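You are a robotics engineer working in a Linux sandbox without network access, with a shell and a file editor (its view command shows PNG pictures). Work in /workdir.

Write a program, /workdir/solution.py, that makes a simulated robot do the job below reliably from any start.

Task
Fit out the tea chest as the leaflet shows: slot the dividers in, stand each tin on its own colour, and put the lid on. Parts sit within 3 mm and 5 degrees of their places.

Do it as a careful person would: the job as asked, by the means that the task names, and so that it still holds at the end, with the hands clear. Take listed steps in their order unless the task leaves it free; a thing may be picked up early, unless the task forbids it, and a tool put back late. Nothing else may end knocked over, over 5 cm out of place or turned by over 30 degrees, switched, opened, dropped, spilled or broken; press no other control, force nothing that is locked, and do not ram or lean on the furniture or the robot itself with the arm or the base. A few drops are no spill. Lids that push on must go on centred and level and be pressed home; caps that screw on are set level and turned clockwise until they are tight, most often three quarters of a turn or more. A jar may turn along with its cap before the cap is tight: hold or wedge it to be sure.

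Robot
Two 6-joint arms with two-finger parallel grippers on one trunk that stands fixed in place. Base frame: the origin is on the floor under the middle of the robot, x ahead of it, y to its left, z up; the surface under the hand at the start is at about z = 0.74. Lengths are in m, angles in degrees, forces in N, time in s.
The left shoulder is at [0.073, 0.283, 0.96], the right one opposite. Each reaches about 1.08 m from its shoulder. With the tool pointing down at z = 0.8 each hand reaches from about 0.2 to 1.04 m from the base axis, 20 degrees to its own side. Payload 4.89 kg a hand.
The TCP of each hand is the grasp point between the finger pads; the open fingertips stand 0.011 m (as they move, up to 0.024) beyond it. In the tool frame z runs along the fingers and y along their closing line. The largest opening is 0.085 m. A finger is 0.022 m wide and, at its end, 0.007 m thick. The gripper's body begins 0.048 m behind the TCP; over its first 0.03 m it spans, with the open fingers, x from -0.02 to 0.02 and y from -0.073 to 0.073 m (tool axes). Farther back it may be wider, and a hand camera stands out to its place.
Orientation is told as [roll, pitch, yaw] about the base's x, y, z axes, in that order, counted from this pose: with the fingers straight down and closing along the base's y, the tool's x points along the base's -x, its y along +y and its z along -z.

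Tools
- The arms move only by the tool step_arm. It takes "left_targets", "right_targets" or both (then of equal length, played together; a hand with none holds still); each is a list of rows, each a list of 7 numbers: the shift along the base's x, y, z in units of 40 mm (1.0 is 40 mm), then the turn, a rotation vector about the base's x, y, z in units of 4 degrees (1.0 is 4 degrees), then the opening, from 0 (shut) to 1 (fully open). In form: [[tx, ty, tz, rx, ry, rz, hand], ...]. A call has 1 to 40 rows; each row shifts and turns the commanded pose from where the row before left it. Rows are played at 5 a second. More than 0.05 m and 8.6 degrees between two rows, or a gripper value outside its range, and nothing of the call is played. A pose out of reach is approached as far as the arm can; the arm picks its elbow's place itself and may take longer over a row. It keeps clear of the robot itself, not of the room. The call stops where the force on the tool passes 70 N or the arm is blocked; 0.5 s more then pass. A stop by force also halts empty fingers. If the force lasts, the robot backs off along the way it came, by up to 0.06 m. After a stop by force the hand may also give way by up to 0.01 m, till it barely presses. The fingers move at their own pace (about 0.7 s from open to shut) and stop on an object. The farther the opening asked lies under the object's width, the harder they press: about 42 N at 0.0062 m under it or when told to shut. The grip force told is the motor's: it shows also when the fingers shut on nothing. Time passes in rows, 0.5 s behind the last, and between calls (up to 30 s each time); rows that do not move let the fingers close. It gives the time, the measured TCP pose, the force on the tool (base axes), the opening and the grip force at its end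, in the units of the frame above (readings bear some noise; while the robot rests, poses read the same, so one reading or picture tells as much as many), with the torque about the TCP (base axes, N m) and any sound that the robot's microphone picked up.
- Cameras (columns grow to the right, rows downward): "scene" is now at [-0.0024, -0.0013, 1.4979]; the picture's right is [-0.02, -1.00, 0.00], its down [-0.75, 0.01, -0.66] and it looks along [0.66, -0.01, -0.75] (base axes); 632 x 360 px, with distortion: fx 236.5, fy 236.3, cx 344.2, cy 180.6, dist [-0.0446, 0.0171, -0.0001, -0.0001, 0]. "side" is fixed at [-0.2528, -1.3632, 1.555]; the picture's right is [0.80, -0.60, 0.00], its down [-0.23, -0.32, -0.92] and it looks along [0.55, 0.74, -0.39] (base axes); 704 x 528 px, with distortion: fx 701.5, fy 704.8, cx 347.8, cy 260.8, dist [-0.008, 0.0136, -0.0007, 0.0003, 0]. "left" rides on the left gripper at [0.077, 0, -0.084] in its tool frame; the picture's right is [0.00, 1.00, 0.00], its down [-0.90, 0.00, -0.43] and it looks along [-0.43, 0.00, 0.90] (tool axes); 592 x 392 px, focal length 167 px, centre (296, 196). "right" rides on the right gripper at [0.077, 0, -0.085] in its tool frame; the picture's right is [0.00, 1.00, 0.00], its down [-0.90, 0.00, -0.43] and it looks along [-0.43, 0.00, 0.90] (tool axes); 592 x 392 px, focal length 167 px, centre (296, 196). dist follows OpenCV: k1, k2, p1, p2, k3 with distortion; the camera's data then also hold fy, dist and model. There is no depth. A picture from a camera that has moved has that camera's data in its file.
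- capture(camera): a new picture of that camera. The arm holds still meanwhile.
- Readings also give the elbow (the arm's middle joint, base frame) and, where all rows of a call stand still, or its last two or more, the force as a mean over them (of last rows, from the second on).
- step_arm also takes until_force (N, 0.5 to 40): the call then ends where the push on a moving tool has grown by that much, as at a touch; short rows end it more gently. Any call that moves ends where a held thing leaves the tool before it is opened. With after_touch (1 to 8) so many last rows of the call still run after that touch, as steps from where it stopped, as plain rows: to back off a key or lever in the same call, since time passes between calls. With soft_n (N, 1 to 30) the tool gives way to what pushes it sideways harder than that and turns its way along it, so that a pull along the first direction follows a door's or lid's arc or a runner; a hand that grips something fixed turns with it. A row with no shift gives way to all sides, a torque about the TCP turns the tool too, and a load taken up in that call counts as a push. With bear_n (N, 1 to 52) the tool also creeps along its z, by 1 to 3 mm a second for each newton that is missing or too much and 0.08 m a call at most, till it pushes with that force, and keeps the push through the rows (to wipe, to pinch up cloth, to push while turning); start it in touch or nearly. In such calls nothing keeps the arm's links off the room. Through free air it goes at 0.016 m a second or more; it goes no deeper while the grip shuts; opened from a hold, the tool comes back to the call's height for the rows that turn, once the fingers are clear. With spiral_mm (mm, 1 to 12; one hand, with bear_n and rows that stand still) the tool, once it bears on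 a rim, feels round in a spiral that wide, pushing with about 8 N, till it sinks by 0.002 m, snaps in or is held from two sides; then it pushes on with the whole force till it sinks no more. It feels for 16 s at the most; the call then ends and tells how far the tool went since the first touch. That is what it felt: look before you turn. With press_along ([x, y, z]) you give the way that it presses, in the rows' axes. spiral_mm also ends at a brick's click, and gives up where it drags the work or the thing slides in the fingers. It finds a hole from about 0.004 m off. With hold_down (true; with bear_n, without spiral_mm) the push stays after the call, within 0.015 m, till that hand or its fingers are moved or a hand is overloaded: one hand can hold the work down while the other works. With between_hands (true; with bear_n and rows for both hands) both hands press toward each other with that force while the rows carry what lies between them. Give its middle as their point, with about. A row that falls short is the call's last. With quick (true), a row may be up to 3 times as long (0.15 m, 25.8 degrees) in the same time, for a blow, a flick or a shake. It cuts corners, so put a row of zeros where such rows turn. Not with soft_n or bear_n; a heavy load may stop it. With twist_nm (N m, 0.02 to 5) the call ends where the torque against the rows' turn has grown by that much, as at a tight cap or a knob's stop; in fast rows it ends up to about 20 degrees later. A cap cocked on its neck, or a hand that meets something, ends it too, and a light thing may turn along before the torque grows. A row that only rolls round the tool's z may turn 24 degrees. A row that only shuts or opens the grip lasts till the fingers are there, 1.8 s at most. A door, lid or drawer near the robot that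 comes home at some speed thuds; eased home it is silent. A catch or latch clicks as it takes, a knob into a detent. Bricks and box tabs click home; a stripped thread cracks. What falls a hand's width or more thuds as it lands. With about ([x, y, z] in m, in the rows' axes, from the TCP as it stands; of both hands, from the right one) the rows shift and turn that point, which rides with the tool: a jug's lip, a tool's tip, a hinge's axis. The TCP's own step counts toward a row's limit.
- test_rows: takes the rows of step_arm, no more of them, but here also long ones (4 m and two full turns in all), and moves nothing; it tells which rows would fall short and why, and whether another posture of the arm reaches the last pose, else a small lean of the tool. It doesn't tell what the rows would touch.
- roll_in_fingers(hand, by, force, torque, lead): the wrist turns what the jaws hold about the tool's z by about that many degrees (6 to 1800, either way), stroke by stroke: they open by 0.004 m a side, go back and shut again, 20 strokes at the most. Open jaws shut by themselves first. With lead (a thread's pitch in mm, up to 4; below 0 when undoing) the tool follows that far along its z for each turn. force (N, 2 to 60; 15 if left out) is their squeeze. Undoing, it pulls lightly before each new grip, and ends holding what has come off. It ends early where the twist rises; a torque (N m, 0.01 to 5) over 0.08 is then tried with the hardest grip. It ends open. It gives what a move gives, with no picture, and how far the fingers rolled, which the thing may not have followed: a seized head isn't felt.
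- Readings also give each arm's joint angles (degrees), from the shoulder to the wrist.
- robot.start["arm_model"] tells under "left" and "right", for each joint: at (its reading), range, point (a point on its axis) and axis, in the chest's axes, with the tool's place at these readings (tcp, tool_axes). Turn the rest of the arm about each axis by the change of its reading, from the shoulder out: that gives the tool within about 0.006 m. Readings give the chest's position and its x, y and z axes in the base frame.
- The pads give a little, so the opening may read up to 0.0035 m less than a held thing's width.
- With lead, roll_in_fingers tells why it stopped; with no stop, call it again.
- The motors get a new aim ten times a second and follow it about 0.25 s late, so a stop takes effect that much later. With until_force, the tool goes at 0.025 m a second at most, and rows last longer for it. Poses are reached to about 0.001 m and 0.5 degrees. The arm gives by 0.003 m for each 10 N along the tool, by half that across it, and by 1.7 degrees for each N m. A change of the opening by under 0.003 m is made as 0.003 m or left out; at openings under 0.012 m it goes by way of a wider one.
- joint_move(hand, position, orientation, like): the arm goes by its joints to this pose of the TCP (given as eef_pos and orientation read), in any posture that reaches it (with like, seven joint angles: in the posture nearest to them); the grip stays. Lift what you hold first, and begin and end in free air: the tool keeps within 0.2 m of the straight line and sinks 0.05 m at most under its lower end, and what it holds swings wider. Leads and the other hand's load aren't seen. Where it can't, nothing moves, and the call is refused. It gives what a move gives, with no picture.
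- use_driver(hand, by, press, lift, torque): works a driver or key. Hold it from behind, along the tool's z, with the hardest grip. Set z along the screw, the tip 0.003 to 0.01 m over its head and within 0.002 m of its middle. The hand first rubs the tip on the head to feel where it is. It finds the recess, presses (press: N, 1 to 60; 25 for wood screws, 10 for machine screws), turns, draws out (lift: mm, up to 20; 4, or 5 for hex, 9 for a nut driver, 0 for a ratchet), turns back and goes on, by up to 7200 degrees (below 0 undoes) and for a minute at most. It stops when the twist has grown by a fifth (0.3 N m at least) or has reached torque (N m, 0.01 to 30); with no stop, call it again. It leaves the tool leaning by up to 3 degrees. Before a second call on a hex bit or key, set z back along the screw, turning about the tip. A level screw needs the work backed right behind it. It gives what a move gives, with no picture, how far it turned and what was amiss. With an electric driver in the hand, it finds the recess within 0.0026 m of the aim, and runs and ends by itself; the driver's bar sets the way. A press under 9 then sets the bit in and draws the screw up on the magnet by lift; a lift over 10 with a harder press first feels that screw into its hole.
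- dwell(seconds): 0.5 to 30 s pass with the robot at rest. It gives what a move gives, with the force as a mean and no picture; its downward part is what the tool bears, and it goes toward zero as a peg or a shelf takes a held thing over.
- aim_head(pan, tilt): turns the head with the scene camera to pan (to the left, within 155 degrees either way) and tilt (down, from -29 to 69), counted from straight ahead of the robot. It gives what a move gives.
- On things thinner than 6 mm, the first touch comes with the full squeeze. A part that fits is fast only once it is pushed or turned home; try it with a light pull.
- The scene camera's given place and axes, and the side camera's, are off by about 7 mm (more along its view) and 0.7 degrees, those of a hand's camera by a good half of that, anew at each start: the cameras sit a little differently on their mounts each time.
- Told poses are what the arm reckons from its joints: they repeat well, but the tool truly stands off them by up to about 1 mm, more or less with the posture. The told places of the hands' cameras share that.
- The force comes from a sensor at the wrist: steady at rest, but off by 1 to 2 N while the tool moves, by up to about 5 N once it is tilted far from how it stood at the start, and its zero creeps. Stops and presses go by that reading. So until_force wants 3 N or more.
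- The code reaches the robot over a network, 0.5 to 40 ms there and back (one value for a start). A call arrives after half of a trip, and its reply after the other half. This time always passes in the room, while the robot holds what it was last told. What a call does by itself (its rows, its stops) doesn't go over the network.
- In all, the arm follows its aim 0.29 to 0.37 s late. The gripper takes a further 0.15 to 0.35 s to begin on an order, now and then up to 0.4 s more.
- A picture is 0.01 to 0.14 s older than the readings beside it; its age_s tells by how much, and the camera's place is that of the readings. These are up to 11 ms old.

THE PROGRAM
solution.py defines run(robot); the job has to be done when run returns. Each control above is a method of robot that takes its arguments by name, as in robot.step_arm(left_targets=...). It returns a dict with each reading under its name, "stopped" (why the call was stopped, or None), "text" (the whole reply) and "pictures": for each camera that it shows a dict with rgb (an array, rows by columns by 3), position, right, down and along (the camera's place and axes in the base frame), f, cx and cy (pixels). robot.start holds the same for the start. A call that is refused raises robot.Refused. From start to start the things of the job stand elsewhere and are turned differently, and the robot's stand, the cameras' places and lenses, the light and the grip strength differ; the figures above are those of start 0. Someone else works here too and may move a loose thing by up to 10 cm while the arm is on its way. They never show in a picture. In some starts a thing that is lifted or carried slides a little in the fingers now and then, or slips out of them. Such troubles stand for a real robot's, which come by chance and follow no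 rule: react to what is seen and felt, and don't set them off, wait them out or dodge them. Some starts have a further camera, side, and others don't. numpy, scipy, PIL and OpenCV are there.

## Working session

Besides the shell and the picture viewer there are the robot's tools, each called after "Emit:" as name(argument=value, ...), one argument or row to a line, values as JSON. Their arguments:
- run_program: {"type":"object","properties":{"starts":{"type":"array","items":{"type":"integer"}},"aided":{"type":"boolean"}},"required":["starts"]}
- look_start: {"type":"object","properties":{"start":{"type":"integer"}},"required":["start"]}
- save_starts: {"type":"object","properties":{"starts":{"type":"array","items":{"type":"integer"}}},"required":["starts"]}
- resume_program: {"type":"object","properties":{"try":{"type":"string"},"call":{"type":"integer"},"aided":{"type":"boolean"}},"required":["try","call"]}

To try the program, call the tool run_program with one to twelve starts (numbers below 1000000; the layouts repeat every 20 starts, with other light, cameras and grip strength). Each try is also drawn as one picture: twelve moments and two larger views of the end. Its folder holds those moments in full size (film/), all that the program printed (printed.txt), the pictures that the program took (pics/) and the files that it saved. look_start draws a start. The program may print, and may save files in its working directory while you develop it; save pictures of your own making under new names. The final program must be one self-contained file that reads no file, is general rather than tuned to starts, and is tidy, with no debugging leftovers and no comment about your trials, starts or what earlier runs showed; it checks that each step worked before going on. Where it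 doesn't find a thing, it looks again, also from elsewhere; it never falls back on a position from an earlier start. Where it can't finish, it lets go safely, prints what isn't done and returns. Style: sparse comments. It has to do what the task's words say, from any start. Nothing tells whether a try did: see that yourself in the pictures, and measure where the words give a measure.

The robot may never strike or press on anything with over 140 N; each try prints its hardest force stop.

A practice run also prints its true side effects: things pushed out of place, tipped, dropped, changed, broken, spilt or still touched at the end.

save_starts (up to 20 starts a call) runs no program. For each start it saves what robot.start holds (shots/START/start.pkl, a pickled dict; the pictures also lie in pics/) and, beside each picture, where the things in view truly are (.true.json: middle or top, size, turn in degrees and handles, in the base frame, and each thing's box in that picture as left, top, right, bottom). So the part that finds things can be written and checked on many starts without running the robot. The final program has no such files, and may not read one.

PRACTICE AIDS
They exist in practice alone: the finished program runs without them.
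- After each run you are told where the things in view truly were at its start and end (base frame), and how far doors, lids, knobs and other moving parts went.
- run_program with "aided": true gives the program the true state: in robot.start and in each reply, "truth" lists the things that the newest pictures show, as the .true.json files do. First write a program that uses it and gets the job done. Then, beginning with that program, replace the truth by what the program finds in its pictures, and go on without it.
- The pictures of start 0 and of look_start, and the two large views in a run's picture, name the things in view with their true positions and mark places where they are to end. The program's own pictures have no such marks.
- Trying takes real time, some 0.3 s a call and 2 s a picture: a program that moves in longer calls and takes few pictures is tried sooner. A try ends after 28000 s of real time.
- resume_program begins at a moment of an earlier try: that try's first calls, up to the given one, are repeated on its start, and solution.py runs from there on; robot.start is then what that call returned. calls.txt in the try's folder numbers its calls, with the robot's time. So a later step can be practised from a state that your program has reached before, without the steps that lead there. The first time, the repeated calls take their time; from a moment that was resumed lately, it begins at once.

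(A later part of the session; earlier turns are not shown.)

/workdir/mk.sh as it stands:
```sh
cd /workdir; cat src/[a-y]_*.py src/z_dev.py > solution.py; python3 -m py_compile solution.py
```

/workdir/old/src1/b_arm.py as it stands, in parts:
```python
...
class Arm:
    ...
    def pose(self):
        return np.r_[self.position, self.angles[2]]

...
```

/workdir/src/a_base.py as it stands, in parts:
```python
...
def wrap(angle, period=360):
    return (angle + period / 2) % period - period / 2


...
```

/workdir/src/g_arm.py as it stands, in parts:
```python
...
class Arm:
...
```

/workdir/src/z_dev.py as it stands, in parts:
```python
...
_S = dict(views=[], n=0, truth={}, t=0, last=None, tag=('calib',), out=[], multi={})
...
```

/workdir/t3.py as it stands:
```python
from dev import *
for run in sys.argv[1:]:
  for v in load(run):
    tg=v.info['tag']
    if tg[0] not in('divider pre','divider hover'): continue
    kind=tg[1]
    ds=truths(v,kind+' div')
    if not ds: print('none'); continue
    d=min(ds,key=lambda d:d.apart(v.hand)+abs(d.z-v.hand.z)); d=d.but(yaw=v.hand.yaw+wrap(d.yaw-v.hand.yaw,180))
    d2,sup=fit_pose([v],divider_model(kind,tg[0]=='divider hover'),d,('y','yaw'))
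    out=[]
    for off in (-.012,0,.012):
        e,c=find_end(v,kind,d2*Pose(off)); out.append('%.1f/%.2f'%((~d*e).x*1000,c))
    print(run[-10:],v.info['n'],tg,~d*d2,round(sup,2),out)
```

View /workdir/v/a.png

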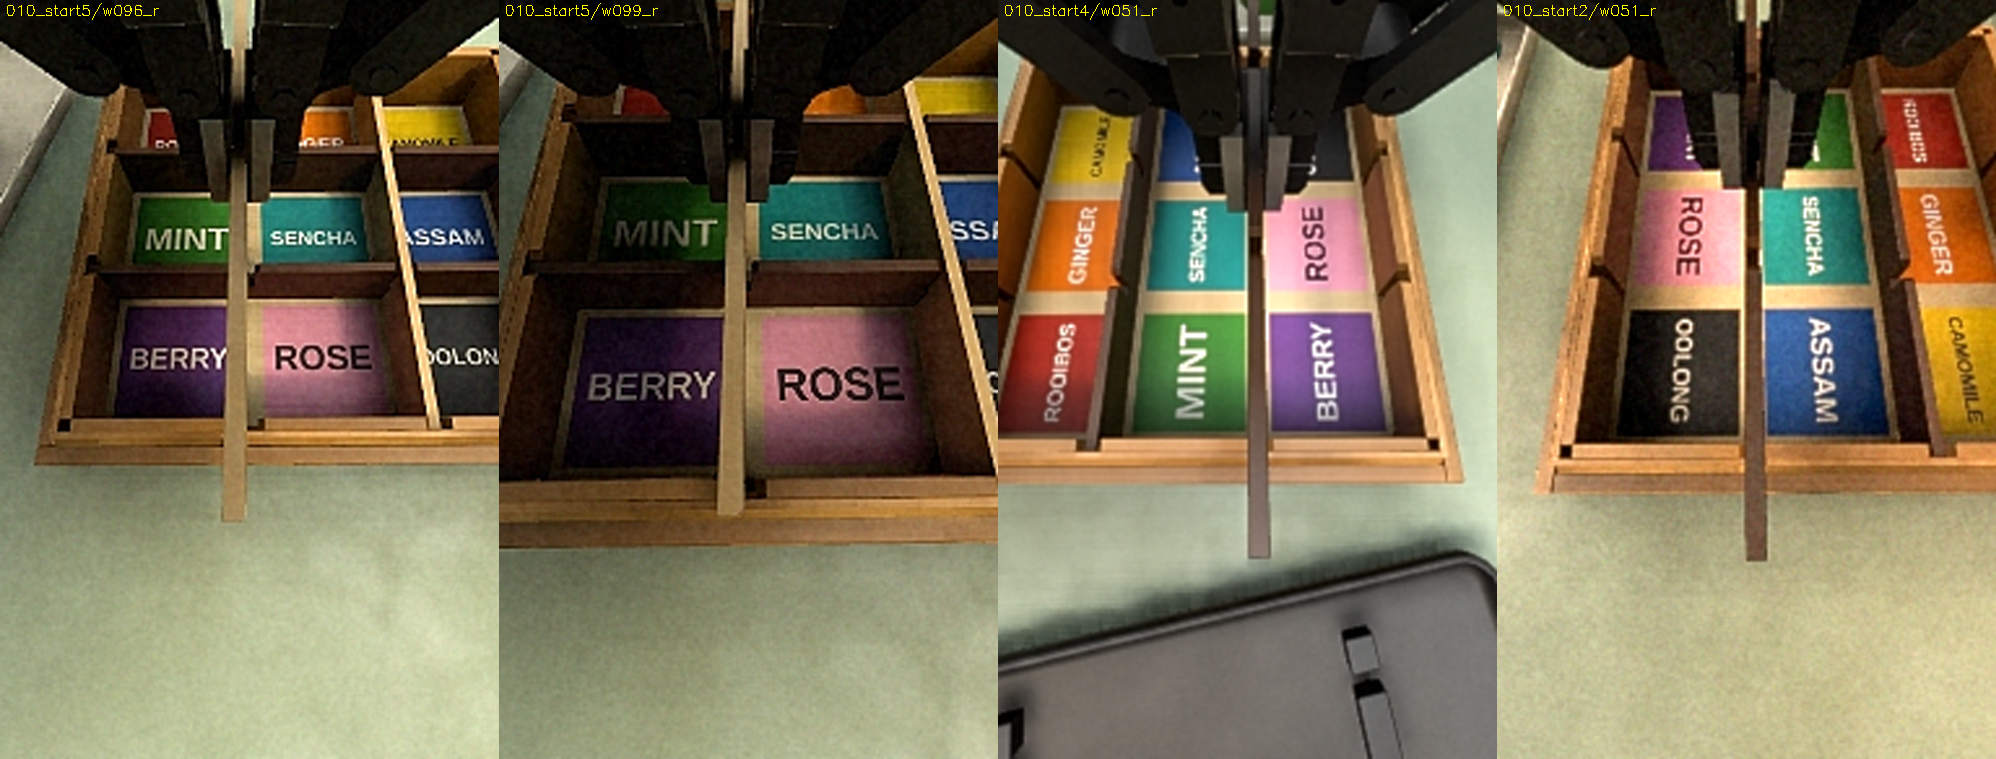

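```bash
cd /workdir && head -c 1500 runs/010_start5/calls.txt; echo; sed -n 60,99p runs/010_start5/log.txt | cut -c1-170
```

```text
1 4.4 s step_arm
2 7.2 s step_arm
3 10.6 s step_arm
4 10.7 s capture
5 14.2 s step_arm
6 14.3 s capture
7 18.1 s step_arm
8 18.2 s capture
9 21.7 s step_arm
10 21.8 s capture
11 25.6 s step_arm
12 25.6 s capture
13 30.1 s step_arm
14 30.1 s capture
15 32.4 s step_arm
16 36.2 s step_arm
17 36.3 s capture
18 39.9 s step_arm
19 39.9 s capture
20 43.7 s step_arm
21 43.7 s capture
22 47.3 s step_arm
23 47.3 s capture
24 51.2 s step_arm
25 51.3 s capture
26 55.2 s step_arm
27 55.2 s capture
28 60.8 s step_arm
29 60.9 s capture
30 62.2 s step_arm
31 64.9 s step_arm
32 66.5 s step_arm
33 67.7 s step_arm
34 71.2 s step_arm
35 71.2 s capture
36 73.0 s step_arm
37 79.7 s step_arm
38 81.4 s step_arm
39 83.0 s step_arm
40 85.2 s step_arm
41 85.3 s capture
42 88.4 s step_arm
43 88.5 s capture
44 94.3 s step_arm
45 94.3 s capture
46 95.7 s step_arm
47 98.4 s step_arm
48 100.0 s step_arm
49 101.2 s step_arm
50 104.7 s step_arm
51 104.7 s capture
52 106.5 s step_arm
53 113.0 s step_arm
54 114.6 s step_arm
55 116.2 s step_arm
56 118.5 s step_arm
57 118.5 s capture
58 121.6 s step_arm
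59 121.6 s capture
60 127.8 s step_arm
61 127.8 s capture
62 129.2 s step_arm
63 130.4 s step_arm
64 132.2 s step_arm
65 133.5 s step_arm
66 134.7 s step_arm
67 134.7 s capture
68 136.1 s step_arm
69 137.3 s step_arm
70 139.2 s step_arm
71 140.4 s step_arm
72 141.7 s step_arm
73 141.7 s capture
74 143.2 s step_arm
75 144.5 s step_arm
76 147.1 s step_arm
77 148.8 s step_arm
78 150.0 s step_arm
79 153.2 s step_arm
8
[51 105s] chest <621.3 27.7 739.9 | -76.9 0.0 0.0> 0.861
[51 105s] in hand <1.4 0.0 -34.7 | -0.0 0.0 -0.0> <1.0 0.0 -34.7 | 0.0 0.0 0.0> 0.3386 [-0.0001  0.0012 -0.0123  0.0116 13.052   0.0076]
   52 r 5r [0.5907, 0.0241, 0.8265] [0.2, -3.1, -76.8] w 0.004 23.5 F [0.2, 0.5, 0.0] [-0.07, 0.03, 0.0]
      TRUTH long divider ([0.591, 0.022, 0.808], -77.0, 3)
   53 r 29r [0.5919, 0.0239, 0.7827] [0.1, 0.0, -76.8] w 0.004 23.3 F [0.7, 0.3, 1.5] [-0.06, 0.06, 0.01] stopped in row 29 (right hand): TOUCH
      TRUTH long divider ([0.592, 0.023, 0.764], -77.0, 0)
[53 113s] short of home 0.0001
   54 r 3r [0.5918, 0.0239, 0.7827] [0.1, 0.0, -76.8] w 0.014 0.0 F [0.6, 0.3, 0.2] [-0.05, 0.09, 0.0]
   55 r 5r [0.591, 0.024, 0.85] [0.1, 0.0, -76.8] w 0.014 0.2 F [0.1, 0.1, -0.3] [-0.02, 0.02, -0.02]
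   56 r 8r [0.6085, 0.0357, 0.8454] [0.0, -0.1, -31.8] w 0.014 0.1 F [-0.3, 0.3, 0.1] [-0.04, -0.04, 0.0]
[57 118s] chest <620.6 28.8 739.9 | -77.1 0.0 0.0> 0.9571
[57 118s] check ('long', 0, 0.029, 0) <0.0 -0.6 0.0 | -0.2 0.0 0.0> 0.8571
[57 118s] check ('long', 0, -0.029, 0) <-0.0 -0.3 0.0 | 0.1 0.0 0.0> 0.8333
   58 r 12r [0.6048, -0.2201, 0.935] [0.1, 0.0, -0.2] w 0.0852 0.0 F [-0.1, 0.5, 0.0] [-0.08, 0.01, -0.01]
[59 122s] lid <670.0 -381.8 743.9 | -95.9 0.0 0.0> 0.6419 0.8486
[59 122s] search divider <680.5 -260.2 743.9 | -6.0 0.0 0.0> 0.9516
   60 r 8r [0.6786, -0.2596, 0.8177] [0.0, 0.1, -5.8] w 0.0137 0.0 F [0.3, 0.1, 0.3] [-0.03, 0.05, 0.01]
[61 128s] divider <682.1 -260.9 743.9 | -6.0 0.0 0.0> 1.0 0.3603
[61 128s] lid beside <669.7 -381.2 743.9 | -95.9 0.0 0.0> 0.8491
[61 128s] gap -0.016
   62 r 3r [0.6805, -0.2595, 0.8099] [0.1, 0.1, -5.8] w 0.0036 0.0 F [0.3, 0.2, 0.6] [-0.04, 0.06, -0.01]
   63 r 3r [0.6804, -0.2599, 0.8016] [0.0, 0.1, -5.8] w 0.0036 0.1 F [0.1, 0.4, 0.4] [-0.07, 0.02, 0.01]
   64 r 6r [0.6794, -0.2706, 0.8023] [0.1, 0.1, -5.7] w 0.0032 0.1 F [-0.6, 2.8, 2.5] [-0.07, 0.06, -0.01]
      TRUTH glazed lid ([0.67, -0.383, 0.776], -96.0, 0)
   65 r 3r [0.6804, -0.2596, 0.8043] [0.0, 0.1, -5.7] w 0.0036 0.0 F [0.2, 0.0, 0.2] [0.0, 0.02, -0.01]
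   66 r 3r [0.6802, -0.2596, 0.8179] [0.0, 0.1, -6.2] w 0.0144 0.0 F [0.8, 0.5, -0.3] [-0.06, 0.12, -0.02]
[67 135s] divider <682.7 -260.9 743.9 | -5.9 0.0 0.0> 1.0 0.3898
[67 135s] lid beside <669.8 -382.9 743.9 | -95.9 0.0 0.0> 0.7358
[67 135s] gap -0.0177
   68 r 3r [0.6806, -0.2595, 0.8098] [0.0, 0.1, -6.2] w 0.0032 0.0 F [0.6, 0.2, 0.4] [-0.03, 0.08, 0.0]
   69 r 3r [0.6808, -0.2596, 0.8019] [0.0, 0.1, -6.2] w 0.0032 0.1 F [0.4, -0.1, 0.4] [0.0, 0.05, -0.01]
   70 r 6r [0.6795, -0.2707, 0.8026] [0.1, 0.1, -6.2] w 0.0029 0.1 F [1.1, 1.8, 0.4] [-0.06, 0.05, 0.01]
   71 r 3r [0.6807, -0.2594, 0.8038] [0.0, 0.1, -6.2] w 0.0032 0.0 F [-0.2, 0.0, 0.1] [0.0, -0.04, -0.01]
   72 r 3r [0.6808, -0.2594, 0.8181] [0.0, 0.1, -5.7] w 0.014 0.0 F [0.0, 0.2, 0.1] [-0.03, 0.0, -0.01]
[73 142s] divider <682.3 -260.7 743.9 | -5.9 0.0 0.0> 1.0 0.3598
[73 142s] lid beside <669.5 -383.5 743.9 | -96.0 0.0 0.0> 0.8785
[73 142s] gap -0.0185
   74 r 3r [0.6808, -0.2594, 0.8181] [0.0, 0.1, -5.7] w 0.01 0.1 F [0.5, 0.3, 0.1] [-0.04, 0.07, -0.01]
   75 r 3r [0.6807, -0.2582, 0.8128] [0.0, 0.1, -5.7] w 0.01 0.1 F [0.2, 0.3, 0.3] [-0.04, 0.02, 0.0]
   76 r 10r [0.6811, -0.2591, 0.7786] [0.0, 0.1, -5.7] w 0.01 0.0 F [0.1, 0.2, 0.0] [-0.02, 0.02, 0.01]
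```

```bash
cd /workdir && grep -v "^   *[0-9]* [lr] " runs/010_start3/log.txt | grep -n "" | sed -n 40,175p | cut -c1-150 | grep -v "TRUTH.*0.8[0-9]*\]" ; tail -60 runs/010_start0/log.txt | head -40 | cut -c1-170
```

```text
40:      TRUTH short divider ([0.619, -0.229, 0.781], -5.0, 0)
42:[67 139s] chest <632.5 -10.0 740.1 | -91.4 0.0 0.0> 0.9351
43:[67 139s] in hand <0.3 -0.0 -34.7 | 0.0 0.0 0.0> <-0.1 0.0 -34.7 | 0.0 0.0 0.0> 0.1691 [ -0.       0.0002   0.0126  -0.023  -11.4878   0.0402]
45:      TRUTH short divider ([0.631, -0.041, 0.764], -1.0, 0)
46:[69 148s] short of home -0.0001
47:[73 154s] chest <632.5 -10.0 740.1 | -91.4 0.0 0.0> 0.9437
48:[73 154s] check ('long', 0, 0.029, 0) <-0.0 -0.8 0.0 | -0.1 0.0 0.0> 0.9259
49:[73 154s] check ('long', 0, -0.029, 0) <-0.0 -0.4 0.0 | -0.2 0.0 0.0> 0.9804
50:[73 154s] check ('short', 0.031, 0, 90) <-0.0 0.0 0.0 | -0.1 0.0 0.0> 1.0
51:[75 157s] lid <605.4 -377.6 744.1 | -95.3 0.0 0.0> 0.7549 0.8038
52:[75 157s] search divider <617.5 -257.0 744.1 | -4.5 0.0 0.0> 0.8851
53:[77 162s] divider <616.1 -256.7 744.1 | -5.1 0.0 0.0> 1.0 0.3517
54:[77 162s] lid beside <605.0 -377.4 744.1 | -95.3 0.0 0.0> 0.7184
55:[77 162s] gap -0.0161
56:      TRUTH glazed lid ([0.605, -0.38, 0.776], -95.0, 0)
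57:[83 170s] divider <616.3 -256.6 744.1 | -5.1 0.0 0.0> 1.0 0.3277
58:[83 170s] lid beside <604.6 -380.4 744.1 | -95.2 0.0 0.0> 0.6961
59:[83 170s] gap -0.0193
60:      TRUTH short divider ([0.616, -0.256, 0.781], -5.0, 0)
62:[90 181s] chest <632.8 -10.1 740.1 | -91.3 0.0 0.0> 0.8944
63:[90 181s] in hand <1.1 0.0 -35.3 | 0.0 0.0 0.0> <0.7 0.0 -35.3 | 0.0 0.0 0.0> 0.1962 [ -0.0046   0.0019   0.0423   0.8621 -26.0412  -0.209 ]
65:      TRUTH short divider ([0.632, 0.021, 0.764], -1.0, 0)
66:[92 190s] short of home -0.0007
67:[96 196s] chest <632.1 -10.1 740.1 | -91.3 0.0 0.0> 0.9158
68:[96 196s] check ('long', 0, 0.029, 0) <-0.0 -0.5 0.0 | -0.6 0.0 0.0> 0.9231
69:[96 196s] check ('long', 0, -0.029, 0) <0.0 -0.5 0.0 | -0.2 0.0 0.0> 1.0
70:[96 196s] check ('short', 0.031, 0, 90) <0.0 -0.0 0.0 | -0.0 0.0 0.0> 1.0
71:[96 196s] check ('short', -0.031, 0, 90) <-0.0 -0.3 0.0 | -0.1 0.0 0.0> 1.0
72:[101 205s] tin camomile <735.4 256.5 743.1 | -62.0 0.0 0.0> 0.9306 0.8808
73:[101 205s] grip <735.4 256.5 804.1 | 0.0 0.0 0.0> -29.3259 7.3315
74:[103 207s] tin camomile <735.3 256.7 743.1 | -61.0 0.0 0.0> 0.9028 0.8912
75:[103 207s] tin joint <735.0 256.5 743.7 | -62.0 0.0 0.0> 0.9444
76:      TRUTH camomile tin ([0.735, 0.255, 0.772], -62.0, 0)
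78:[108 217s] chest <633.1 -11.2 740.1 | -90.7 0.0 0.0> 0.8082
79:[108 217s] in hand <1.0 -0.1 0.0 | 0.0 0.0 0.0>
81:      TRUTH camomile tin ([0.69, -0.076, 0.776], -91.0, 0)
82:[110 222s] short of home -0.0004
83:[114 226s] chest <632.7 -11.4 740.1 | -90.8 0.0 0.0> 0.9336
84:[114 226s] tin camomile <691.0 -76.8 748.1 | -91.0 0.0 0.0> 0.9444 0.88
85:[114 226s] check camomile <2.6 1.1 0.0 | -0.2 0.0 0.0>
86:[116 231s] tin ginger <576.9 330.1 743.1 | -113.0 0.0 0.0> 0.9583 0.9362
87:[116 231s] grip <576.9 330.1 804.1 | 10.0 0.0 0.0> 22.196 10.549
88:[118 233s] tin ginger <577.4 330.2 743.1 | -113.0 0.0 0.0> 0.8333 0.9415
89:[118 233s] tin joint <576.7 330.0 744.0 | -113.0 0.0 0.0> 0.8788
90:      TRUTH ginger tin ([0.577, 0.328, 0.772], -114.0, 0)
92:[123 243s] chest <633.0 -10.9 740.1 | -90.8 0.0 0.0> 0.8769
93:[123 243s] in hand <1.4 -0.5 -0.0 | 0.0 0.0 -0.0>
95:      TRUTH ginger tin ([0.691, -0.014, 0.776], -92.0, 0)
96:[125 248s] short of home -0.0002
97:[129 252s] chest <633.2 -10.9 740.1 | -90.8 0.0 0.0> 0.8496
98:[129 252s] tin ginger <692.4 -15.0 748.1 | -92.0 0.0 0.0> 0.9444 0.9339
99:[129 252s] check ginger <3.2 1.2 0.0 | -1.2 0.0 0.0>
100:[131 255s] tin rooibos <659.5 176.0 743.1 | -96.0 0.0 0.0> 1.0 0.924
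101:[131 255s] grip <659.5 176.0 804.1 | 25.0 0.0 0.0> 5.2481 13.812
102:[133 257s] tin rooibos <659.7 176.5 743.1 | -96.0 0.0 0.0> 0.8939 0.9481
103:[133 257s] tin joint <659.1 176.0 744.3 | -96.0 0.0 0.0> 0.9242
104:      TRUTH rooibos tin ([0.66, 0.174, 0.772], -97.0, 0)
106:[138 265s] chest <633.4 -10.6 740.1 | -90.8 0.0 0.0> 0.8223
107:[138 265s] in hand <1.3 -0.3 -0.0 | 0.0 0.0 0.0>
109:      TRUTH rooibos tin ([0.692, 0.048, 0.776], -92.0, 1)
110:[140 270s] short of home 0.0003
111:[144 275s] chest <633.5 -11.5 740.1 | -90.7 0.0 0.0> 0.9195
112:[144 275s] tin rooibos <693.2 47.3 748.1 | -92.0 0.0 0.0> 1.0 0.9201
113:[144 275s] check rooibos <2.4 0.9 0.0 | -1.3 0.0 0.0>
114:[146 278s] tin assam <654.9 332.2 743.1 | -62.0 0.0 0.0> 0.9861 0.9342
115:[146 278s] grip <654.9 332.2 804.1 | 0.0 0.0 0.0> -28.7295 7.1824
116:[148 280s] tin assam <654.8 332.6 743.1 | -62.0 0.0 0.0> 0.9545 0.9398
117:[148 280s] tin joint <654.5 332.3 743.9 | -62.0 0.0 0.0> 0.9552
118:      TRUTH assam tin ([0.655, 0.331, 0.772], -62.0, 0)
120:[153 291s] chest <632.8 -11.1 740.1 | -90.7 0.0 0.0> 0.8008
121:[153 291s] in hand <0.9 0.1 0.0 | 0.0 0.0 -0.0>
123:      TRUTH assam tin ([0.632, -0.075, 0.776], -91.0, 0)
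124:[155 296s] short of home -0.0001
125:[159 300s] chest <632.8 -10.9 740.1 | -90.7 0.0 0.0> 0.8614
126:[159 300s] tin assam <633.2 -75.7 748.1 | -90.0 0.0 0.0> 0.9167 0.931
127:[159 300s] check assam <2.8 1.2 0.0 | 0.7 0.0 0.0>
128:[161 304s] tin sencha <727.9 163.2 743.1 | 18.0 0.0 0.0> 0.9722 0.9491
129:[161 304s] grip <727.9 163.2 804.1 | 55.0 0.0 0.0> -108.7396 27.1849
130:[163 307s] tin sencha <727.6 163.0 743.1 | 18.0 0.0 0.0> 0.9722 0.953
131:[163 307s] tin joint <727.6 163.0 743.6 | 18.0 0.0 0.0> 0.9583
133:[168 317s] chest <633.3 -11.1 740.1 | -90.8 0.0 0.0> 0.8826
134:[168 317s] in hand <2.5 0.5 0.0 | 0.0 0.0 -0.0>
136:      TRUTH sencha tin ([0.633, -0.014, 0.776], -91.0, 0)
137:[170 322s] short of home -0.0005
138:[174 326s] chest <633.1 -11.2 740.1 | -90.7 0.0 0.0> 0.8761
139:[174 326s] tin sencha <634.0 -14.4 748.1 | -91.0 0.0 0.0> 0.8889 0.9548
140:[174 326s] check sencha <3.1 1.0 0.0 | -0.3 0.0 0.0>
141:[176 330s] tin mint <565.2 238.4 743.1 | 109.0 0.0 0.0> 0.7361 0.9385
142:[176 330s] grip <565.2 238.4 804.1 | -125.0 0.0 0.0> 160.2503 40.0626
143:[178 335s] tin mint <565.5 237.5 743.1 | 108.0 0.0 0.0> 0.8472 0.9249
144:[178 335s] tin joint <565.3 238.5 744.5 | 109.0 0.0 0.0> 0.6944
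146:[183 347s] chest <633.6 -10.3 740.1 | -90.7 0.0 0.0> 0.8
147:[183 347s] in hand <2.6 -1.6 -0.0 | 0.0 0.0 -0.0>
149:      TRUTH mint tin ([0.633, 0.05, 0.776], -91.0, 0)
150:[185 352s] short of home 0.0004
151:[189 356s] chest <633.5 -10.9 740.1 | -90.8 0.0 0.0> 0.7647
152:[189 356s] tin mint <634.3 48.8 748.1 | -91.0 0.0 0.0> 0.9028 0.9317
153:[189 356s] check mint <2.3 -0.1 0.0 | -0.2 0.0 0.0>
154:[191 359s] tin oolong <657.1 254.3 743.1 | -113.0 0.0 0.0> 0.9861 0.875
155:[191 359s] grip <657.1 254.3 804.1 | -20.0 0.0 0.0> 22.1824 5.5456
156:[193 361s] SETBACK the oolong tin has been moved
157:[198 368s] tin oolong <657.2 254.4 743.1 | -113.0 0.0 0.0> 1.0 0.8861
158:[198 368s] grip <657.2 254.4 804.1 | -20.0 0.0 0.0> 22.1824 5.5456
159:[200 370s] tin oolong <657.2 254.6 743.1 | -113.0 0.0 0.0> 0.9861 0.8758
160:[200 370s] tin joint <657.2 254.5 743.1 | -113.0 0.0 0.0> 0.9861
162:[205 380s] chest <632.8 -10.2 740.1 | -90.8 0.0 0.0> 0.8806
163:[205 380s] in hand <0.9 0.6 0.0 | 0.0 0.0 0.0>
165:      TRUTH oolong tin ([0.574, -0.072, 0.776], -92.0, 0)
166:[207 385s] short of home -0.0009
167:[211 390s] chest <632.8 -10.4 740.1 | -90.7 0.0 0.0> 0.8509
168:[211 390s] tin oolong <575.1 -73.2 748.1 | -91.0 0.0 0.0> 0.7917 0.8923
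169:[211 390s] check oolong <1.5 1.1 0.0 | -0.3 0.0 0.0>
170:[213 394s] tin rose <733.6 334.2 743.1 | -79.0 0.0 0.0> 0.8611 0.9445
171:[213 394s] grip <733.6 334.2 804.1 | -20.0 0.0 0.0> -11.6981 12.9245
172:[215 396s] tin rose <733.6 334.8 743.1 | -79.0 0.0 0.0> 0.8333 0.914
173:[215 396s] tin joint <733.8 334.5 742.8 | -79.0 0.0 0.0> 0.7917
175:[220 407s] chest <633.6 -10.5 740.1 | -90.7 0.0 0.0> 0.8322
   204 l 3r [0.5424, 0.0355, 0.8384] [-0.5, -0.1, -121.0] w 0.0521 0.1 F [0.4, -0.2, 0.5] [0.02, 0.06, -0.01]
   205 l 5r [0.5233, 0.0035, 0.8682] [0.0, 0.1, -121.0] w 0.0521 0.1 F [-0.1, 0.2, 1.2] [-0.04, -0.03, -0.01]
[206 377s] chest <613.5 -16.5 739.2 | -171.9 0.0 0.0> 0.8121
[206 377s] tin oolong <541.1 33.5 747.2 | -175.0 0.0 0.0> 0.7778 0.9153
[206 377s] check oolong <2.6 -1.7 0.0 | -3.1 0.0 0.0>
   207 l 19r [0.7793, 0.3473, 0.8631] [-0.2, 0.0, -0.4] w 0.058 0.0 F [-0.3, -0.7, 0.8] [0.09, -0.06, -0.01]
[208 382s] tin rose <742.4 354.9 742.2 | -74.0 0.0 0.0> 0.9167 0.9546
[208 382s] grip <742.4 354.9 804.1 | 50.0 -6.0 0.0> -97.8908 42.4727
   209 l 10r [0.7412, 0.3585, 0.8362] [0.1, -6.2, 49.6] w 0.058 0.1 F [-0.4, -0.1, 1.6] [-0.01, -0.03, -0.02]
[210 384s] tin rose <742.7 355.7 742.2 | -74.0 0.0 0.0> 0.6806 0.9646
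[210 384s] tin joint <742.0 354.7 743.2 | -74.0 0.0 0.0> 0.8194
   211 l 2r [0.7405, 0.3586, 0.8312] [0.1, -6.2, 49.6] w 0.058 0.1 F [-0.2, -0.5, 1.7] [0.03, -0.01, -0.02]
   212 l 7r [0.7406, 0.3585, 0.8051] [0.1, -6.2, 49.6] w 0.058 0.0 F [0.3, 0.0, 1.8] [-0.03, 0.06, 0.0]
   213 l 3r [0.7405, 0.3585, 0.8055] [0.1, -6.2, 49.5] w 0.0428 41.6 F [0.3, -0.3, 1.6] [0.0, 0.04, -0.01]
      TRUTH rose tin ([0.74, 0.357, 0.772], -74.0, 0)
   214 l 19r [0.6047, 0.0437, 0.8796] [0.2, -6.3, -48.4] w 0.0428 41.5 F [0.0, 0.2, 0.7] [-0.01, 0.01, -0.03]
      TRUTH rose tin ([0.604, 0.045, 0.846], -172.0, 0)
[215 394s] chest <613.2 -15.8 739.2 | -171.8 0.0 0.0> 0.9154
[215 394s] in hand <-1.2 1.8 -0.0 | 0.0 0.0 0.0>
   216 l 2r [0.605, 0.0449, 0.8718] [0.2, -6.3, -48.4] w 0.0428 41.7 F [-0.3, -0.4, 0.1] [0.05, -0.03, 0.01]
      TRUTH rose tin ([0.604, 0.046, 0.839], -172.0, 0)
   217 l 14r [0.6049, 0.0445, 0.8093] [0.2, -6.3, -48.4] w 0.0428 41.3 F [-0.2, -0.7, 1.9] [0.09, -0.01, 0.0] stopped in row 14 (left hand): TOUCH
      TRUTH rose tin ([0.604, 0.046, 0.776], -172.0, 0)
[217 399s] short of home -0.0002
   218 l 3r [0.6049, 0.0444, 0.8093] [0.2, -6.3, -48.4] w 0.0521 0.1 F [-0.3, -0.9, 1.4] [0.13, -0.03, 0.0]
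   219 l 3r [0.6046, 0.0448, 0.8396] [0.2, -6.3, -48.4] w 0.0521 0.0 F [-0.3, 0.2, 0.3] [-0.03, -0.04, -0.01]
[219 402s] SETBACK the left arm fell short of its aim
   220 l 4r [0.6043, 0.0447, 0.879] [0.2, -6.3, -48.4] w 0.0521 0.1 F [0.5, -0.5, 0.4] [0.06, 0.06, -0.01]
   221 l 11r [0.6565, 0.2442, 1.0145] [-0.1, 0.3, -0.4] w 0.0847 0.1 F [-0.4, -0.6, 0.3] [0.09, -0.07, -0.02]
   223 l 6r [0.757, 0.2448, 0.955] [-0.1, 0.2, -0.4] w 0.0847 0.1 F [-0.4, -0.1, 0.6] [0.0, -0.05, -0.01]
   225 l 10r [0.5367, 0.1849, 0.9546] [-0.1, 0.0, -0.3] w 0.0847 0.0 F [-0.1, 0.1, 0.8] [-0.02, 0.0, -0.01]
   227 l 10r [0.6267, -0.0155, 1.0148] [-0.1, 0.0, -0.3] w 0.0847 0.1 F [-0.4, 0.2, 0.8] [-0.04, -0.06, -0.01]
[228 414s] SETBACK the rose tin isn't to be seen
   229 l 3r [0.6266, -0.0154, 1.0147] [-0.1, 0.0, -0.3] w 0.0847 0.1 F [-0.4, 0.3, 0.7] [-0.05, -0.05, -0.02]
   230 l 11r [0.656, 0.245, 1.0151] [-0.1, 0.0, -0.3] w 0.0847 0.1 F [0.2, -0.6, 0.6] [0.08, 0.02, -0.01]
   232 l 6r [0.7563, 0.2443, 0.9547] [-0.1, 0.1, -0.3] w 0.0847 0.1 F [0.1, 0.3, 0.4] [-0.06, 0.0, -0.01]
   234 l 10r [0.5363, 0.184, 0.9546] [-0.1, 0.0, -0.3] w 0.0847 0.0 F [-0.5, 0.0, 0.5] [0.01, -0.07, -0.03]
   236 l 10r [0.6256, -0.0159, 1.0148] [-0.1, 0.0, -0.4] w 0.0847 0.0 F [-0.1, 0.1, 0.8] [-0.03, -0.01, -0.01]
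[237 425s] SETBACK the rose tin isn't to be seen
   238 l 3r [0.6257, -0.0158, 1.0149] [-0.1, 0.0, -0.4] w 0.0847 0.1 F [-0.1, 0.1, 1.0] [-0.02, -0.01, -0.02]
```

```bash
cd /workdir && cat >> src/z_dev.py <<'E'
_play = Arm.play
def _play2(self, poses, **k):
    r = _play(self, poses, **k)
    d = (self.pose.values - self.aim.values) * [1000, 1000, 1000, 1, 1, 1]; d[3] = wrap(d[3])
    for i in range(len(_S['out']) - 1, -1, -1):
        if _S['out'][i].startswith(f"   {_S['n']} "): _S['out'][i] += ' ERR ' + ' '.join('%.1f' % a for a in d); break
    return r
Arm.play = _play2
E
sh mk.sh
```

```text
(no output)
```

Emit:
run_program(
  starts=[0],
  aided=true,
)

```text
start 0: the program ran to its end; ended at 145 s after 72 calls; force stops 0; side effects: chest short0 is still touched; picture: runs/011_start0/film.png
truly, at the start (base frame, m): tea chest middle [0.613, -0.015, 0.761], turned -172.0 degrees; long divider middle [0.672, -0.173, 0.76], turned 0.0 degrees; short divider middle [0.673, -0.229, 0.76], turned 0.0 degrees; long divider middle [0.673, -0.201, 0.76], turned 0.0 degrees; short divider middle [0.673, -0.257, 0.76], turned 0.0 degrees; rooibos tin middle [0.675, 0.246, 0.772], turned -106.0 degrees; ginger tin middle [0.587, 0.337, 0.772], turned -108.0 degrees; camomile tin middle [0.751, 0.278, 0.772], turned -57.0 degrees; mint tin middle [0.606, 0.182, 0.772], turned -74.0 degrees; sencha tin middle [0.761, 0.201, 0.772], turned -108.0 degrees; assam tin middle [0.664, 0.346, 0.772], turned -57.0 degrees; berry tin middle [0.508, 0.182, 0.768], turned -42.0 degrees; rose tin middle [0.742, 0.356, 0.772], turned -74.0 degrees; oolong tin middle [0.575, 0.258, 0.772], turned -16.0 degrees; glazed lid middle [0.674, -0.378,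 0.776], turned -90.0 degrees; cream tray middle [0.674, 0.269, 0.747], turned -83.0 degrees
truly, at the end (base frame, m): tea chest middle [0.612, -0.014, 0.761], turned -172.0 degrees; long divider middle [0.609, 0.015, 0.764], turned 8.0 degrees; short divider middle [0.582, -0.018, 0.778], turned -82.0 degrees; long divider middle [0.616, -0.042, 0.764], turned 8.0 degrees; short divider middle [0.673, -0.256, 0.76], turned 0.0 degrees; rooibos tin middle [0.675, 0.246, 0.772], turned -106.0 degrees; ginger tin middle [0.587, 0.337, 0.772], turned -108.0 degrees; camomile tin middle [0.751, 0.278, 0.772], turned -57.0 degrees; mint tin middle [0.606, 0.182, 0.772], turned -74.0 degrees; sencha tin middle [0.761, 0.201, 0.772], turned -108.0 degrees; assam tin middle [0.664, 0.346, 0.772], turned -57.0 degrees; berry tin middle [0.508, 0.182, 0.768], turned -42.0 degrees; rose tin middle [0.742, 0.356, 0.772], turned -74.0 degrees; oolong tin middle [0.575, 0.258, 0.772], turned -16.0 degrees; glazed lid middle [0.674, -0.377, 0.776], turned -90.0 degrees; cream tray middle [0.674, 0.269, 0.747], turned -83.0 degrees
<run_path>.Trouble: divider not home
END calls 72 cpu 23
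```

```bash
cd /workdir && grep "ERR" runs/011_start0/log.txt | sed 's/ w .* F / F /; s/\] \[[^]]*\] ERR/] ERR/; s/\[[^]]*\] stopped in/stopped/' | cut -c1-150
```

```text
   1 l 2r [0.6409, 0.3004, 0.9905] [0.1, 0.0, 0.0] F [-0.4, 0.2, -0.1] ERR -0.4 0.4 0.2 0.0 0.0 0.1
   2 r 9r [0.4699, -0.3297, 1.0096] [0.0, 0.1, 0.0] F [0.8, -0.6, 0.3] ERR -0.1 0.3 -0.4 0.0 0.1 0.0
   3 l 13r [0.6446, -0.0033, 0.8756] [0.0, 0.0, 0.0] F [0.0, -0.3, 0.2] ERR -0.4 0.7 -0.4 0.0 0.0 0.0
   5 l 12r [0.6214, 0.004, 0.8359] [0.1, 0.0, 70.1] F [0.1, 0.0, 0.0] ERR -0.4 0.0 -0.1 0.1 0.0 0.1
   7 l 13r [0.663, -0.0133, 0.8587] [0.0, 15.0, 0.0] F [0.1, 0.4, -0.5] ERR 0.4 0.7 -0.2 0.0 -0.0 0.0
   9 l 12r [0.6235, -0.0253, 0.8358] [0.0, -0.2, -69.8] F [-0.3, 0.2, 0.2] ERR -0.3 0.7 -0.2 0.2 -0.2 0.0
   11 l 13r [0.6085, -0.0157, 0.8411] [0.0, -22.2, 0.1] F [0.6, -0.2, 0.7] ERR -0.4 0.3 0.1 0.1 -0.2 0.0
   13 l 15r [0.6262, 0.3002, 0.9868] [0.0, -0.1, -0.2] F [0.2, 0.1, -0.1] ERR -0.8 0.2 -0.3 -0.2 -0.1 0.0
   15 l 8r [0.4692, 0.3006, 1.0107] [0.0, -0.1, -0.2] F [-0.3, 0.2, 0.6] ERR -0.8 0.6 -0.4 -0.2 -0.1 0.0
   16 r 15r [0.6297, -0.0153, 0.8772] [0.0, 0.1, 0.0] F [1.1, -0.4, 0.0] ERR -0.8 0.5 0.1 0.0 0.1 0.0
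   18 r 12r [0.6153, 0.0026, 0.8373] [0.1, 0.2, 69.8] F [0.6, -0.5, 0.1] ERR 0.0 0.4 0.2 -0.2 0.2 0.1
   20 r 13r [0.6641, -0.0155, 0.8601] [0.0, 15.0, 0.0] F [0.6, 0.4, -1.0] ERR -0.0 0.3 0.1 0.0 -0.0 0.0
   22 r 12r [0.6148, -0.0292, 0.8369] [-0.1, 0.2, -69.9] F [0.9, -0.2, 0.0] ERR -0.5 0.6 -0.2 0.1 0.2 -0.1
   24 r 13r [0.6037, -0.0095, 0.8422] [0.1, -21.9, -0.1] F [1.1, -1.3, -0.1] ERR -0.6 0.3 0.2 -0.1 0.1 0.1
   26 r 12r [0.6071, -0.2645, 0.9351] [0.0, -0.1, -0.2] F [1.1, 0.3, -0.6] ERR 0.1 0.7 -0.5 -0.2 -0.1 0.0
   28 r 9r [0.6693, -0.2016, 0.8182] [-0.1, -0.2, 0.2] F [0.9, 0.1, 0.1] ERR -0.7 -0.0 -0.4 0.0 -0.2 -0.1
   30 r 3r [0.6718, -0.2005, 0.8129] [-0.1, -0.2, 0.2] F [0.4, 0.4, 0.0] ERR -0.3 0.1 -0.7 0.2 -0.2 -0.1
   31 r 10r [0.6717, -0.2005, 0.7792] [-0.1, -0.2, 0.2] F [0.9, 0.0, 0.4] ERR -0.4 0.1 -0.4 0.2 -0.2 -0.1
   32 r 3r [0.6717, -0.2005, 0.7792] [-0.1, -0.1, -0.3] F [0.6, 0.0, 0.6] ERR -0.4 0.1 -0.4 -0.3 -0.1 -0.1
   33 r 3r [0.6718, -0.2005, 0.7992] [-0.1, -0.2, -0.3] F [1.3, 0.1, -0.7] ERR -0.3 0.1 -0.4 -0.3 -0.2 -0.1
   34 r 10r [0.5979, -0.0466, 0.8532] [0.3, -0.2, 8.3] F [1.2, -0.8, -0.4] ERR -0.5 -0.1 -0.0 0.1 -0.2 0.3
   36 r 5r [0.6148, -0.0443, 0.8271] [0.2, -3.1, 8.3] F [0.3, -0.5, 0.0] ERR -0.7 0.1 -0.6 0.0 -0.1 0.2
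   37 r 29r [0.6159, -0.044, 0.783] [0.2, -0.1, 8.4] F [0.7, 0.1, 0.8] stopped row 29 (right hand): TOUCH ERR -0.1 0.3 0.0 0.1 -0.1 0.2
   38 r 3r [0.6151, -0.044, 0.7831] [0.2, -0.1, 8.3] F [0.9, 0.0, 0.0] ERR -0.9 0.3 0.1 0.0 -0.1 0.2
   39 r 5r [0.6147, -0.044, 0.8497] [0.2, -0.1, 8.3] F [0.5, -0.2, -0.8] ERR -1.3 0.3 0.1 0.0 -0.1 0.2
   40 r 8r [0.6011, -0.0067, 0.845] [-0.1, -0.2, -36.5] F [0.9, -0.5, -0.2] ERR -0.8 1.0 -0.6 0.2 -0.2 -0.1
   42 r 12r [0.6068, -0.2649, 0.9349] [0.2, -0.2, 0.0] F [1.1, 0.5, -0.1] ERR -0.2 0.6 -0.7 0.0 -0.2 0.2
   44 r 6r [0.7065, -0.265, 0.9547] [0.2, -0.2, 0.0] F [0.8, -0.3, -0.2] ERR -0.5 0.5 -0.9 0.0 -0.2 0.2
   46 r 9r [0.6737, -0.1722, 0.8181] [0.0, 0.1, -0.1] F [1.2, -0.1, 0.3] ERR -0.3 1.0 -0.5 -0.2 0.1 0.0
   48 r 3r [0.6663, -0.1721, 0.8128] [0.0, 0.1, -0.1] F [1.3, 0.0, 0.3] ERR -0.3 0.6 -0.8 -0.2 0.1 0.0
   49 r 10r [0.6663, -0.1712, 0.7788] [0.0, 0.1, -0.1] F [0.8, -0.4, 0.8] ERR -0.3 1.5 -0.8 -0.2 0.1 0.0
   50 r 3r [0.6664, -0.1722, 0.7786] [0.0, 0.1, -0.1] F [1.3, -0.1, 0.8] ERR -0.2 0.5 -1.0 -0.2 0.1 0.0
   51 r 3r [0.6664, -0.172, 0.799] [0.0, 0.2, -0.1] F [1.2, 0.3, -0.9] ERR -0.2 0.7 -0.6 -0.2 0.2 0.0
   52 r 11r [0.5906, 0.0116, 0.8513] [0.3, -0.2, 7.9] F [1.3, 0.0, -0.4] ERR 0.3 1.0 -1.3 -0.2 -0.2 0.3
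   54 r 5r [0.6019, 0.013, 0.8261] [-0.2, -3.1, 7.9] F [1.3, -0.2, 0.4] ERR -0.0 0.7 -0.7 -0.2 -0.1 -0.2
   55 r 29r [0.6027, 0.0131, 0.7826] [-0.1, 0.1, 8.2] F [0.8, -0.1, 0.6] stopped row 29 (right hand): TOUCH ERR 0.3 0.7 0.0 0.1 0.1 -0.1
   56 r 3r [0.6027, 0.0131, 0.7826] [-0.1, 0.1, 8.2] F [0.5, 0.3, 0.2] ERR 0.3 0.7 0.0 0.1 0.1 -0.1
   57 r 5r [0.602, 0.0131, 0.8488] [-0.1, 0.1, 8.2] F [1.0, -0.2, -0.7] ERR -0.4 0.7 -0.8 0.1 0.1 -0.1
   58 r 8r [0.6017, -0.0064, 0.8447] [-0.1, 0.1, -36.8] F [0.6, 0.5, 0.1] ERR -0.2 1.3 -0.9 0.1 0.1 -0.1
   60 r 12r [0.6072, -0.2637, 0.9348] [0.1, 0.1, 0.0] F [1.2, 0.1, 0.2] ERR 0.2 1.7 -0.8 0.0 0.1 0.1
   62 r 8r [0.6719, -0.2278, 0.8174] [-0.2, -0.1, -0.1] F [0.9, -0.4, 0.3] ERR 0.4 1.5 -1.2 -0.2 -0.1 -0.2
   64 r 3r [0.672, -0.2268, 0.8124] [-0.2, -0.1, -0.1] F [1.0, 0.2, 0.8] ERR -0.4 1.8 -1.2 -0.2 -0.1 -0.2
   65 r 10r [0.6728, -0.2267, 0.7788] [-0.2, -0.2, -0.1] F [1.3, -0.2, 0.5] ERR 0.4 1.9 -0.8 -0.2 -0.2 -0.2
   66 r 3r [0.6727, -0.2272, 0.7777] [-0.3, -0.2, 0.1] F [1.2, -2.5, 0.4] ERR 0.3 1.4 -1.9 0.0 -0.2 -0.3
   67 r 3r [0.6722, -0.2272, 0.7985] [-0.2, -0.1, -0.1] F [1.0, 0.1, -0.8] ERR -0.2 1.4 -1.1 -0.2 -0.1 -0.2
   68 r 15r [0.5788, -0.0002, 0.8507] [0.1, 0.0, -81.7] F [0.5, -0.1, -0.3] ERR -0.3 2.3 -1.0 0.1 0.0 0.1
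   70 r 5r [0.5814, -0.0176, 0.8253] [0.0, -3.2, -81.7] F [0.5, 0.6, 0.0] ERR 0.1 2.4 -0.6 0.2 -0.2 -0.0
   71 r 29r [0.5814, -0.0184, 0.7958] [0.3, -0.3, -81.8] F [0.3, 0.3, -0.2] stopped row 22 (right hand): TOUCH ERR 0.1 2.0 -0.0 0.1 -0.3 0.3
```

```bash
cd /workdir && python3 t3.py runs/010_start[0-5] runs/011_start0 | awk '{$1=substr($1,5)}1' | sed "s/divider //; s/['(),]//g" | cut -c1-140
```

```text
start0 29 pre long <-0.0 0.4 0.0 | -0.2 0.0 0.0> 0.84 [-0.4/0.13 -0.4/0.13 -0.4/0.13]
start0 35 hover long <0.0 -0.5 0.0 | -0.3 0.0 0.0> 0.93 [-0.6/0.34 -0.6/0.34 -0.6/0.34]
start0 47 pre long <-0.0 0.3 0.0 | -0.2 0.0 0.0> 0.82 [-5.4/0.12 -5.4/0.12 -5.4/0.12]
start0 53 hover long <0.0 -0.5 0.0 | -0.4 0.0 0.0> 0.93 [-0.9/0.38 -0.9/0.38 -0.9/0.38]
start0 63 pre short <-0.0 0.1 0.0 | -0.2 0.0 0.0> 1.0 [-0.6/0.33 -0.6/0.33 -0.6/0.33]
start0 69 hover short <0.0 -0.7 0.0 | -0.3 0.0 0.0> 0.71 [0.4/0.21 0.4/0.21 0.4/0.21]
start0 79 pre short <0.0 -0.1 0.0 | -0.2 0.0 0.0> 1.0 [-0.9/0.31 -0.9/0.31 -0.9/0.31]
start0 85 pre short <0.0 0.2 0.0 | -0.1 0.0 0.0> 1.0 [-0.6/0.30 -0.6/0.30 -0.6/0.30]
start0 92 hover short <0.0 -0.5 0.0 | -0.3 0.0 0.0> 0.86 [0.1/0.26 0.1/0.26 0.1/0.26]
start1 29 pre long <-0.0 0.3 0.0 | 0.8 0.0 0.0> 0.95 [-0.4/0.19 -0.4/0.19 -0.4/0.19]
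start1 35 hover long <-0.0 0.6 0.0 | 0.8 0.0 0.0> 0.83 [-0.1/0.32 -0.1/0.32 -0.1/0.32]
start1 45 pre long <0.0 0.4 0.0 | -0.2 0.0 0.0> 0.94 [-0.4/0.18 -0.4/0.18 -0.4/0.18]
start1 51 hover long <-0.0 0.1 0.0 | 0.7 0.0 0.0> 0.9 [-0.9/0.21 -0.9/0.21 -0.9/0.21]
start1 54 hover long <0.0 -0.1 0.0 | 0.8 0.0 0.0> 0.83 [-1.6/0.72 -1.6/0.72 -1.6/0.72]
start2 29 pre long <-0.0 -0.2 0.0 | 0.1 0.0 0.0> 0.97 [0.1/0.20 0.1/0.20 0.1/0.20]
start2 35 hover long <-0.0 -0.2 0.0 | 0.4 0.0 0.0> 0.93 [0.6/0.32 0.6/0.32 0.6/0.32]
start2 45 pre long <-0.0 -0.4 0.0 | 0.1 0.0 0.0> 0.97 [0.1/0.12 0.1/0.12 0.1/0.12]
start2 51 hover long <0.0 0.1 0.0 | 0.6 0.0 0.0> 0.93 [1.1/0.27 1.1/0.27 1.1/0.27]
start2 54 hover long <0.0 0.4 0.0 | 1.1 0.0 0.0> 0.59 [-1.4/0.25 -1.4/0.25 -1.4/0.25]
start3 29 pre long <0.0 -0.0 0.0 | -0.3 0.0 0.0> 0.95 [0.9/0.12 0.9/0.12 0.9/0.12]
start3 35 hover long <-0.0 -0.6 0.0 | 0.3 0.0 0.0> 0.9 [-0.4/0.22 -0.4/0.22 -0.4/0.22]
start3 45 pre long <0.0 -0.4 0.0 | -0.2 0.0 0.0> 0.97 [0.4/0.11 0.4/0.11 0.4/0.11]
start3 51 hover long <0.0 0.2 0.0 | -0.4 0.0 0.0> 0.7 [0.1/0.24 0.1/0.24 0.1/0.24]
start3 61 pre short <0.0 -0.0 0.0 | -0.1 0.0 0.0> 1.0 [-0.4/0.36 -0.4/0.36 -0.4/0.36]
start3 67 hover short <-0.0 0.2 0.0 | -0.7 0.0 0.0> 0.86 [-0.6/0.17 -0.6/0.17 -0.6/0.17]
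start3 77 pre short <0.0 0.3 0.0 | -0.1 0.0 0.0> 1.0 [0.1/0.35 0.1/0.35 0.1/0.35]
start3 83 pre short <0.0 0.4 0.0 | -0.1 0.0 0.0> 1.0 [0.1/0.33 0.1/0.33 0.1/0.33]
start3 90 hover short <-0.0 -0.0 0.0 | -0.5 0.0 0.0> 0.61 [0.1/0.20 0.1/0.20 0.1/0.20]
start4 29 pre long <0.0 0.8 0.0 | -0.1 0.0 0.0> 0.95 [-0.4/0.12 -0.4/0.12 -0.4/0.12]
start4 35 hover long <0.0 0.8 0.0 | 0.3 0.0 0.0> 0.93 [-0.1/0.21 -0.1/0.21 -0.1/0.21]
start4 45 pre long <-0.0 0.6 0.0 | -0.1 0.0 0.0> 0.88 [-0.4/0.12 -0.4/0.12 -0.4/0.12]
start4 51 hover long <0.0 0.1 0.0 | 0.3 0.0 0.0> 0.9 [-4.6/0.22 -4.6/0.22 -4.6/0.22]
start4 54 hover long <0.0 0.2 0.0 | -0.2 0.0 0.0> 0.85 [-5.4/0.55 -5.4/0.55 -5.4/0.55]
start5 29 pre long <0.0 -0.0 0.0 | 0.1 0.0 0.0> 0.83 [-0.1/0.20 -0.1/0.20 -0.1/0.20]
start5 35 hover long <0.0 0.1 0.0 | -0.0 0.0 0.0> 0.93 [0.1/0.29 0.1/0.29 0.1/0.29]
start5 45 pre long <0.0 -0.1 0.0 | 0.0 0.0 0.0> 0.73 [0.6/0.13 0.6/0.13 0.6/0.13]
start5 51 hover long <-0.0 0.1 0.0 | -0.2 0.0 0.0> 0.97 [0.1/0.33 0.1/0.33 0.1/0.33]
start5 61 pre short <0.0 0.1 0.0 | 0.0 0.0 0.0> 1.0 [0.1/0.36 0.1/0.36 0.1/0.36]
start5 67 pre short <0.0 0.2 0.0 | 0.1 0.0 0.0> 1.0 [0.6/0.39 0.6/0.39 0.6/0.39]
start5 73 pre short <0.0 0.3 0.0 | 0.1 0.0 0.0> 1.0 [0.4/0.36 0.4/0.36 0.4/0.36]
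start5 80 hover short <0.0 -0.4 0.0 | -0.8 0.0 0.0> 0.82 [0.4/0.25 0.4/0.25 0.4/0.25]
start5 90 pre short <0.0 0.4 0.0 | 0.1 0.0 0.0> 1.0 [0.1/0.36 0.1/0.36 0.1/0.36]
start5 96 hover short <0.0 -0.2 0.0 | -0.8 0.0 0.0> 0.96 [-0.4/0.17 -0.4/0.17 -0.4/0.17]
start5 99 hover short <0.0 -0.1 0.0 | -0.5 0.0 0.0> 0.68 [-4.1/0.29 -4.1/0.29 -4.1/0.29]
start0 29 pre long <-0.0 0.4 0.0 | -0.0 0.0 0.0> 0.83 [-0.6/0.15 -0.6/0.15 -0.6/0.15]
start0 35 hover long <-0.0 -0.5 0.0 | 0.2 0.0 0.0> 0.97 [-0.4/0.36 -0.4/0.36 -0.4/0.36]
start0 47 pre long <0.0 0.3 0.0 | 0.1 0.0 0.0> 0.81 [-5.4/0.13 -5.4/0.13 -5.4/0.13]
start0 53 hover long <0.0 -0.4 0.0 | -0.2 0.0 0.0> 0.97 [-0.6/0.38 -0.6/0.38 -0.6/0.38]
start0 63 pre short <-0.0 0.4 0.0 | 0.1 0.0 0.0> 1.0 [-0.6/0.36 -0.6/0.36 -0.6/0.36]
start0 69 hover short <0.0 -0.6 0.0 | -0.0 0.0 0.0> 0.75 [0.9/0.21 0.9/0.21 0.9/0.21]
start0 72 hover short <-0.0 -0.4 0.0 | -0.1 0.0 0.0> 1.0 [-0.1/0.28 -0.1/0.28 -0.1/0.28]
```

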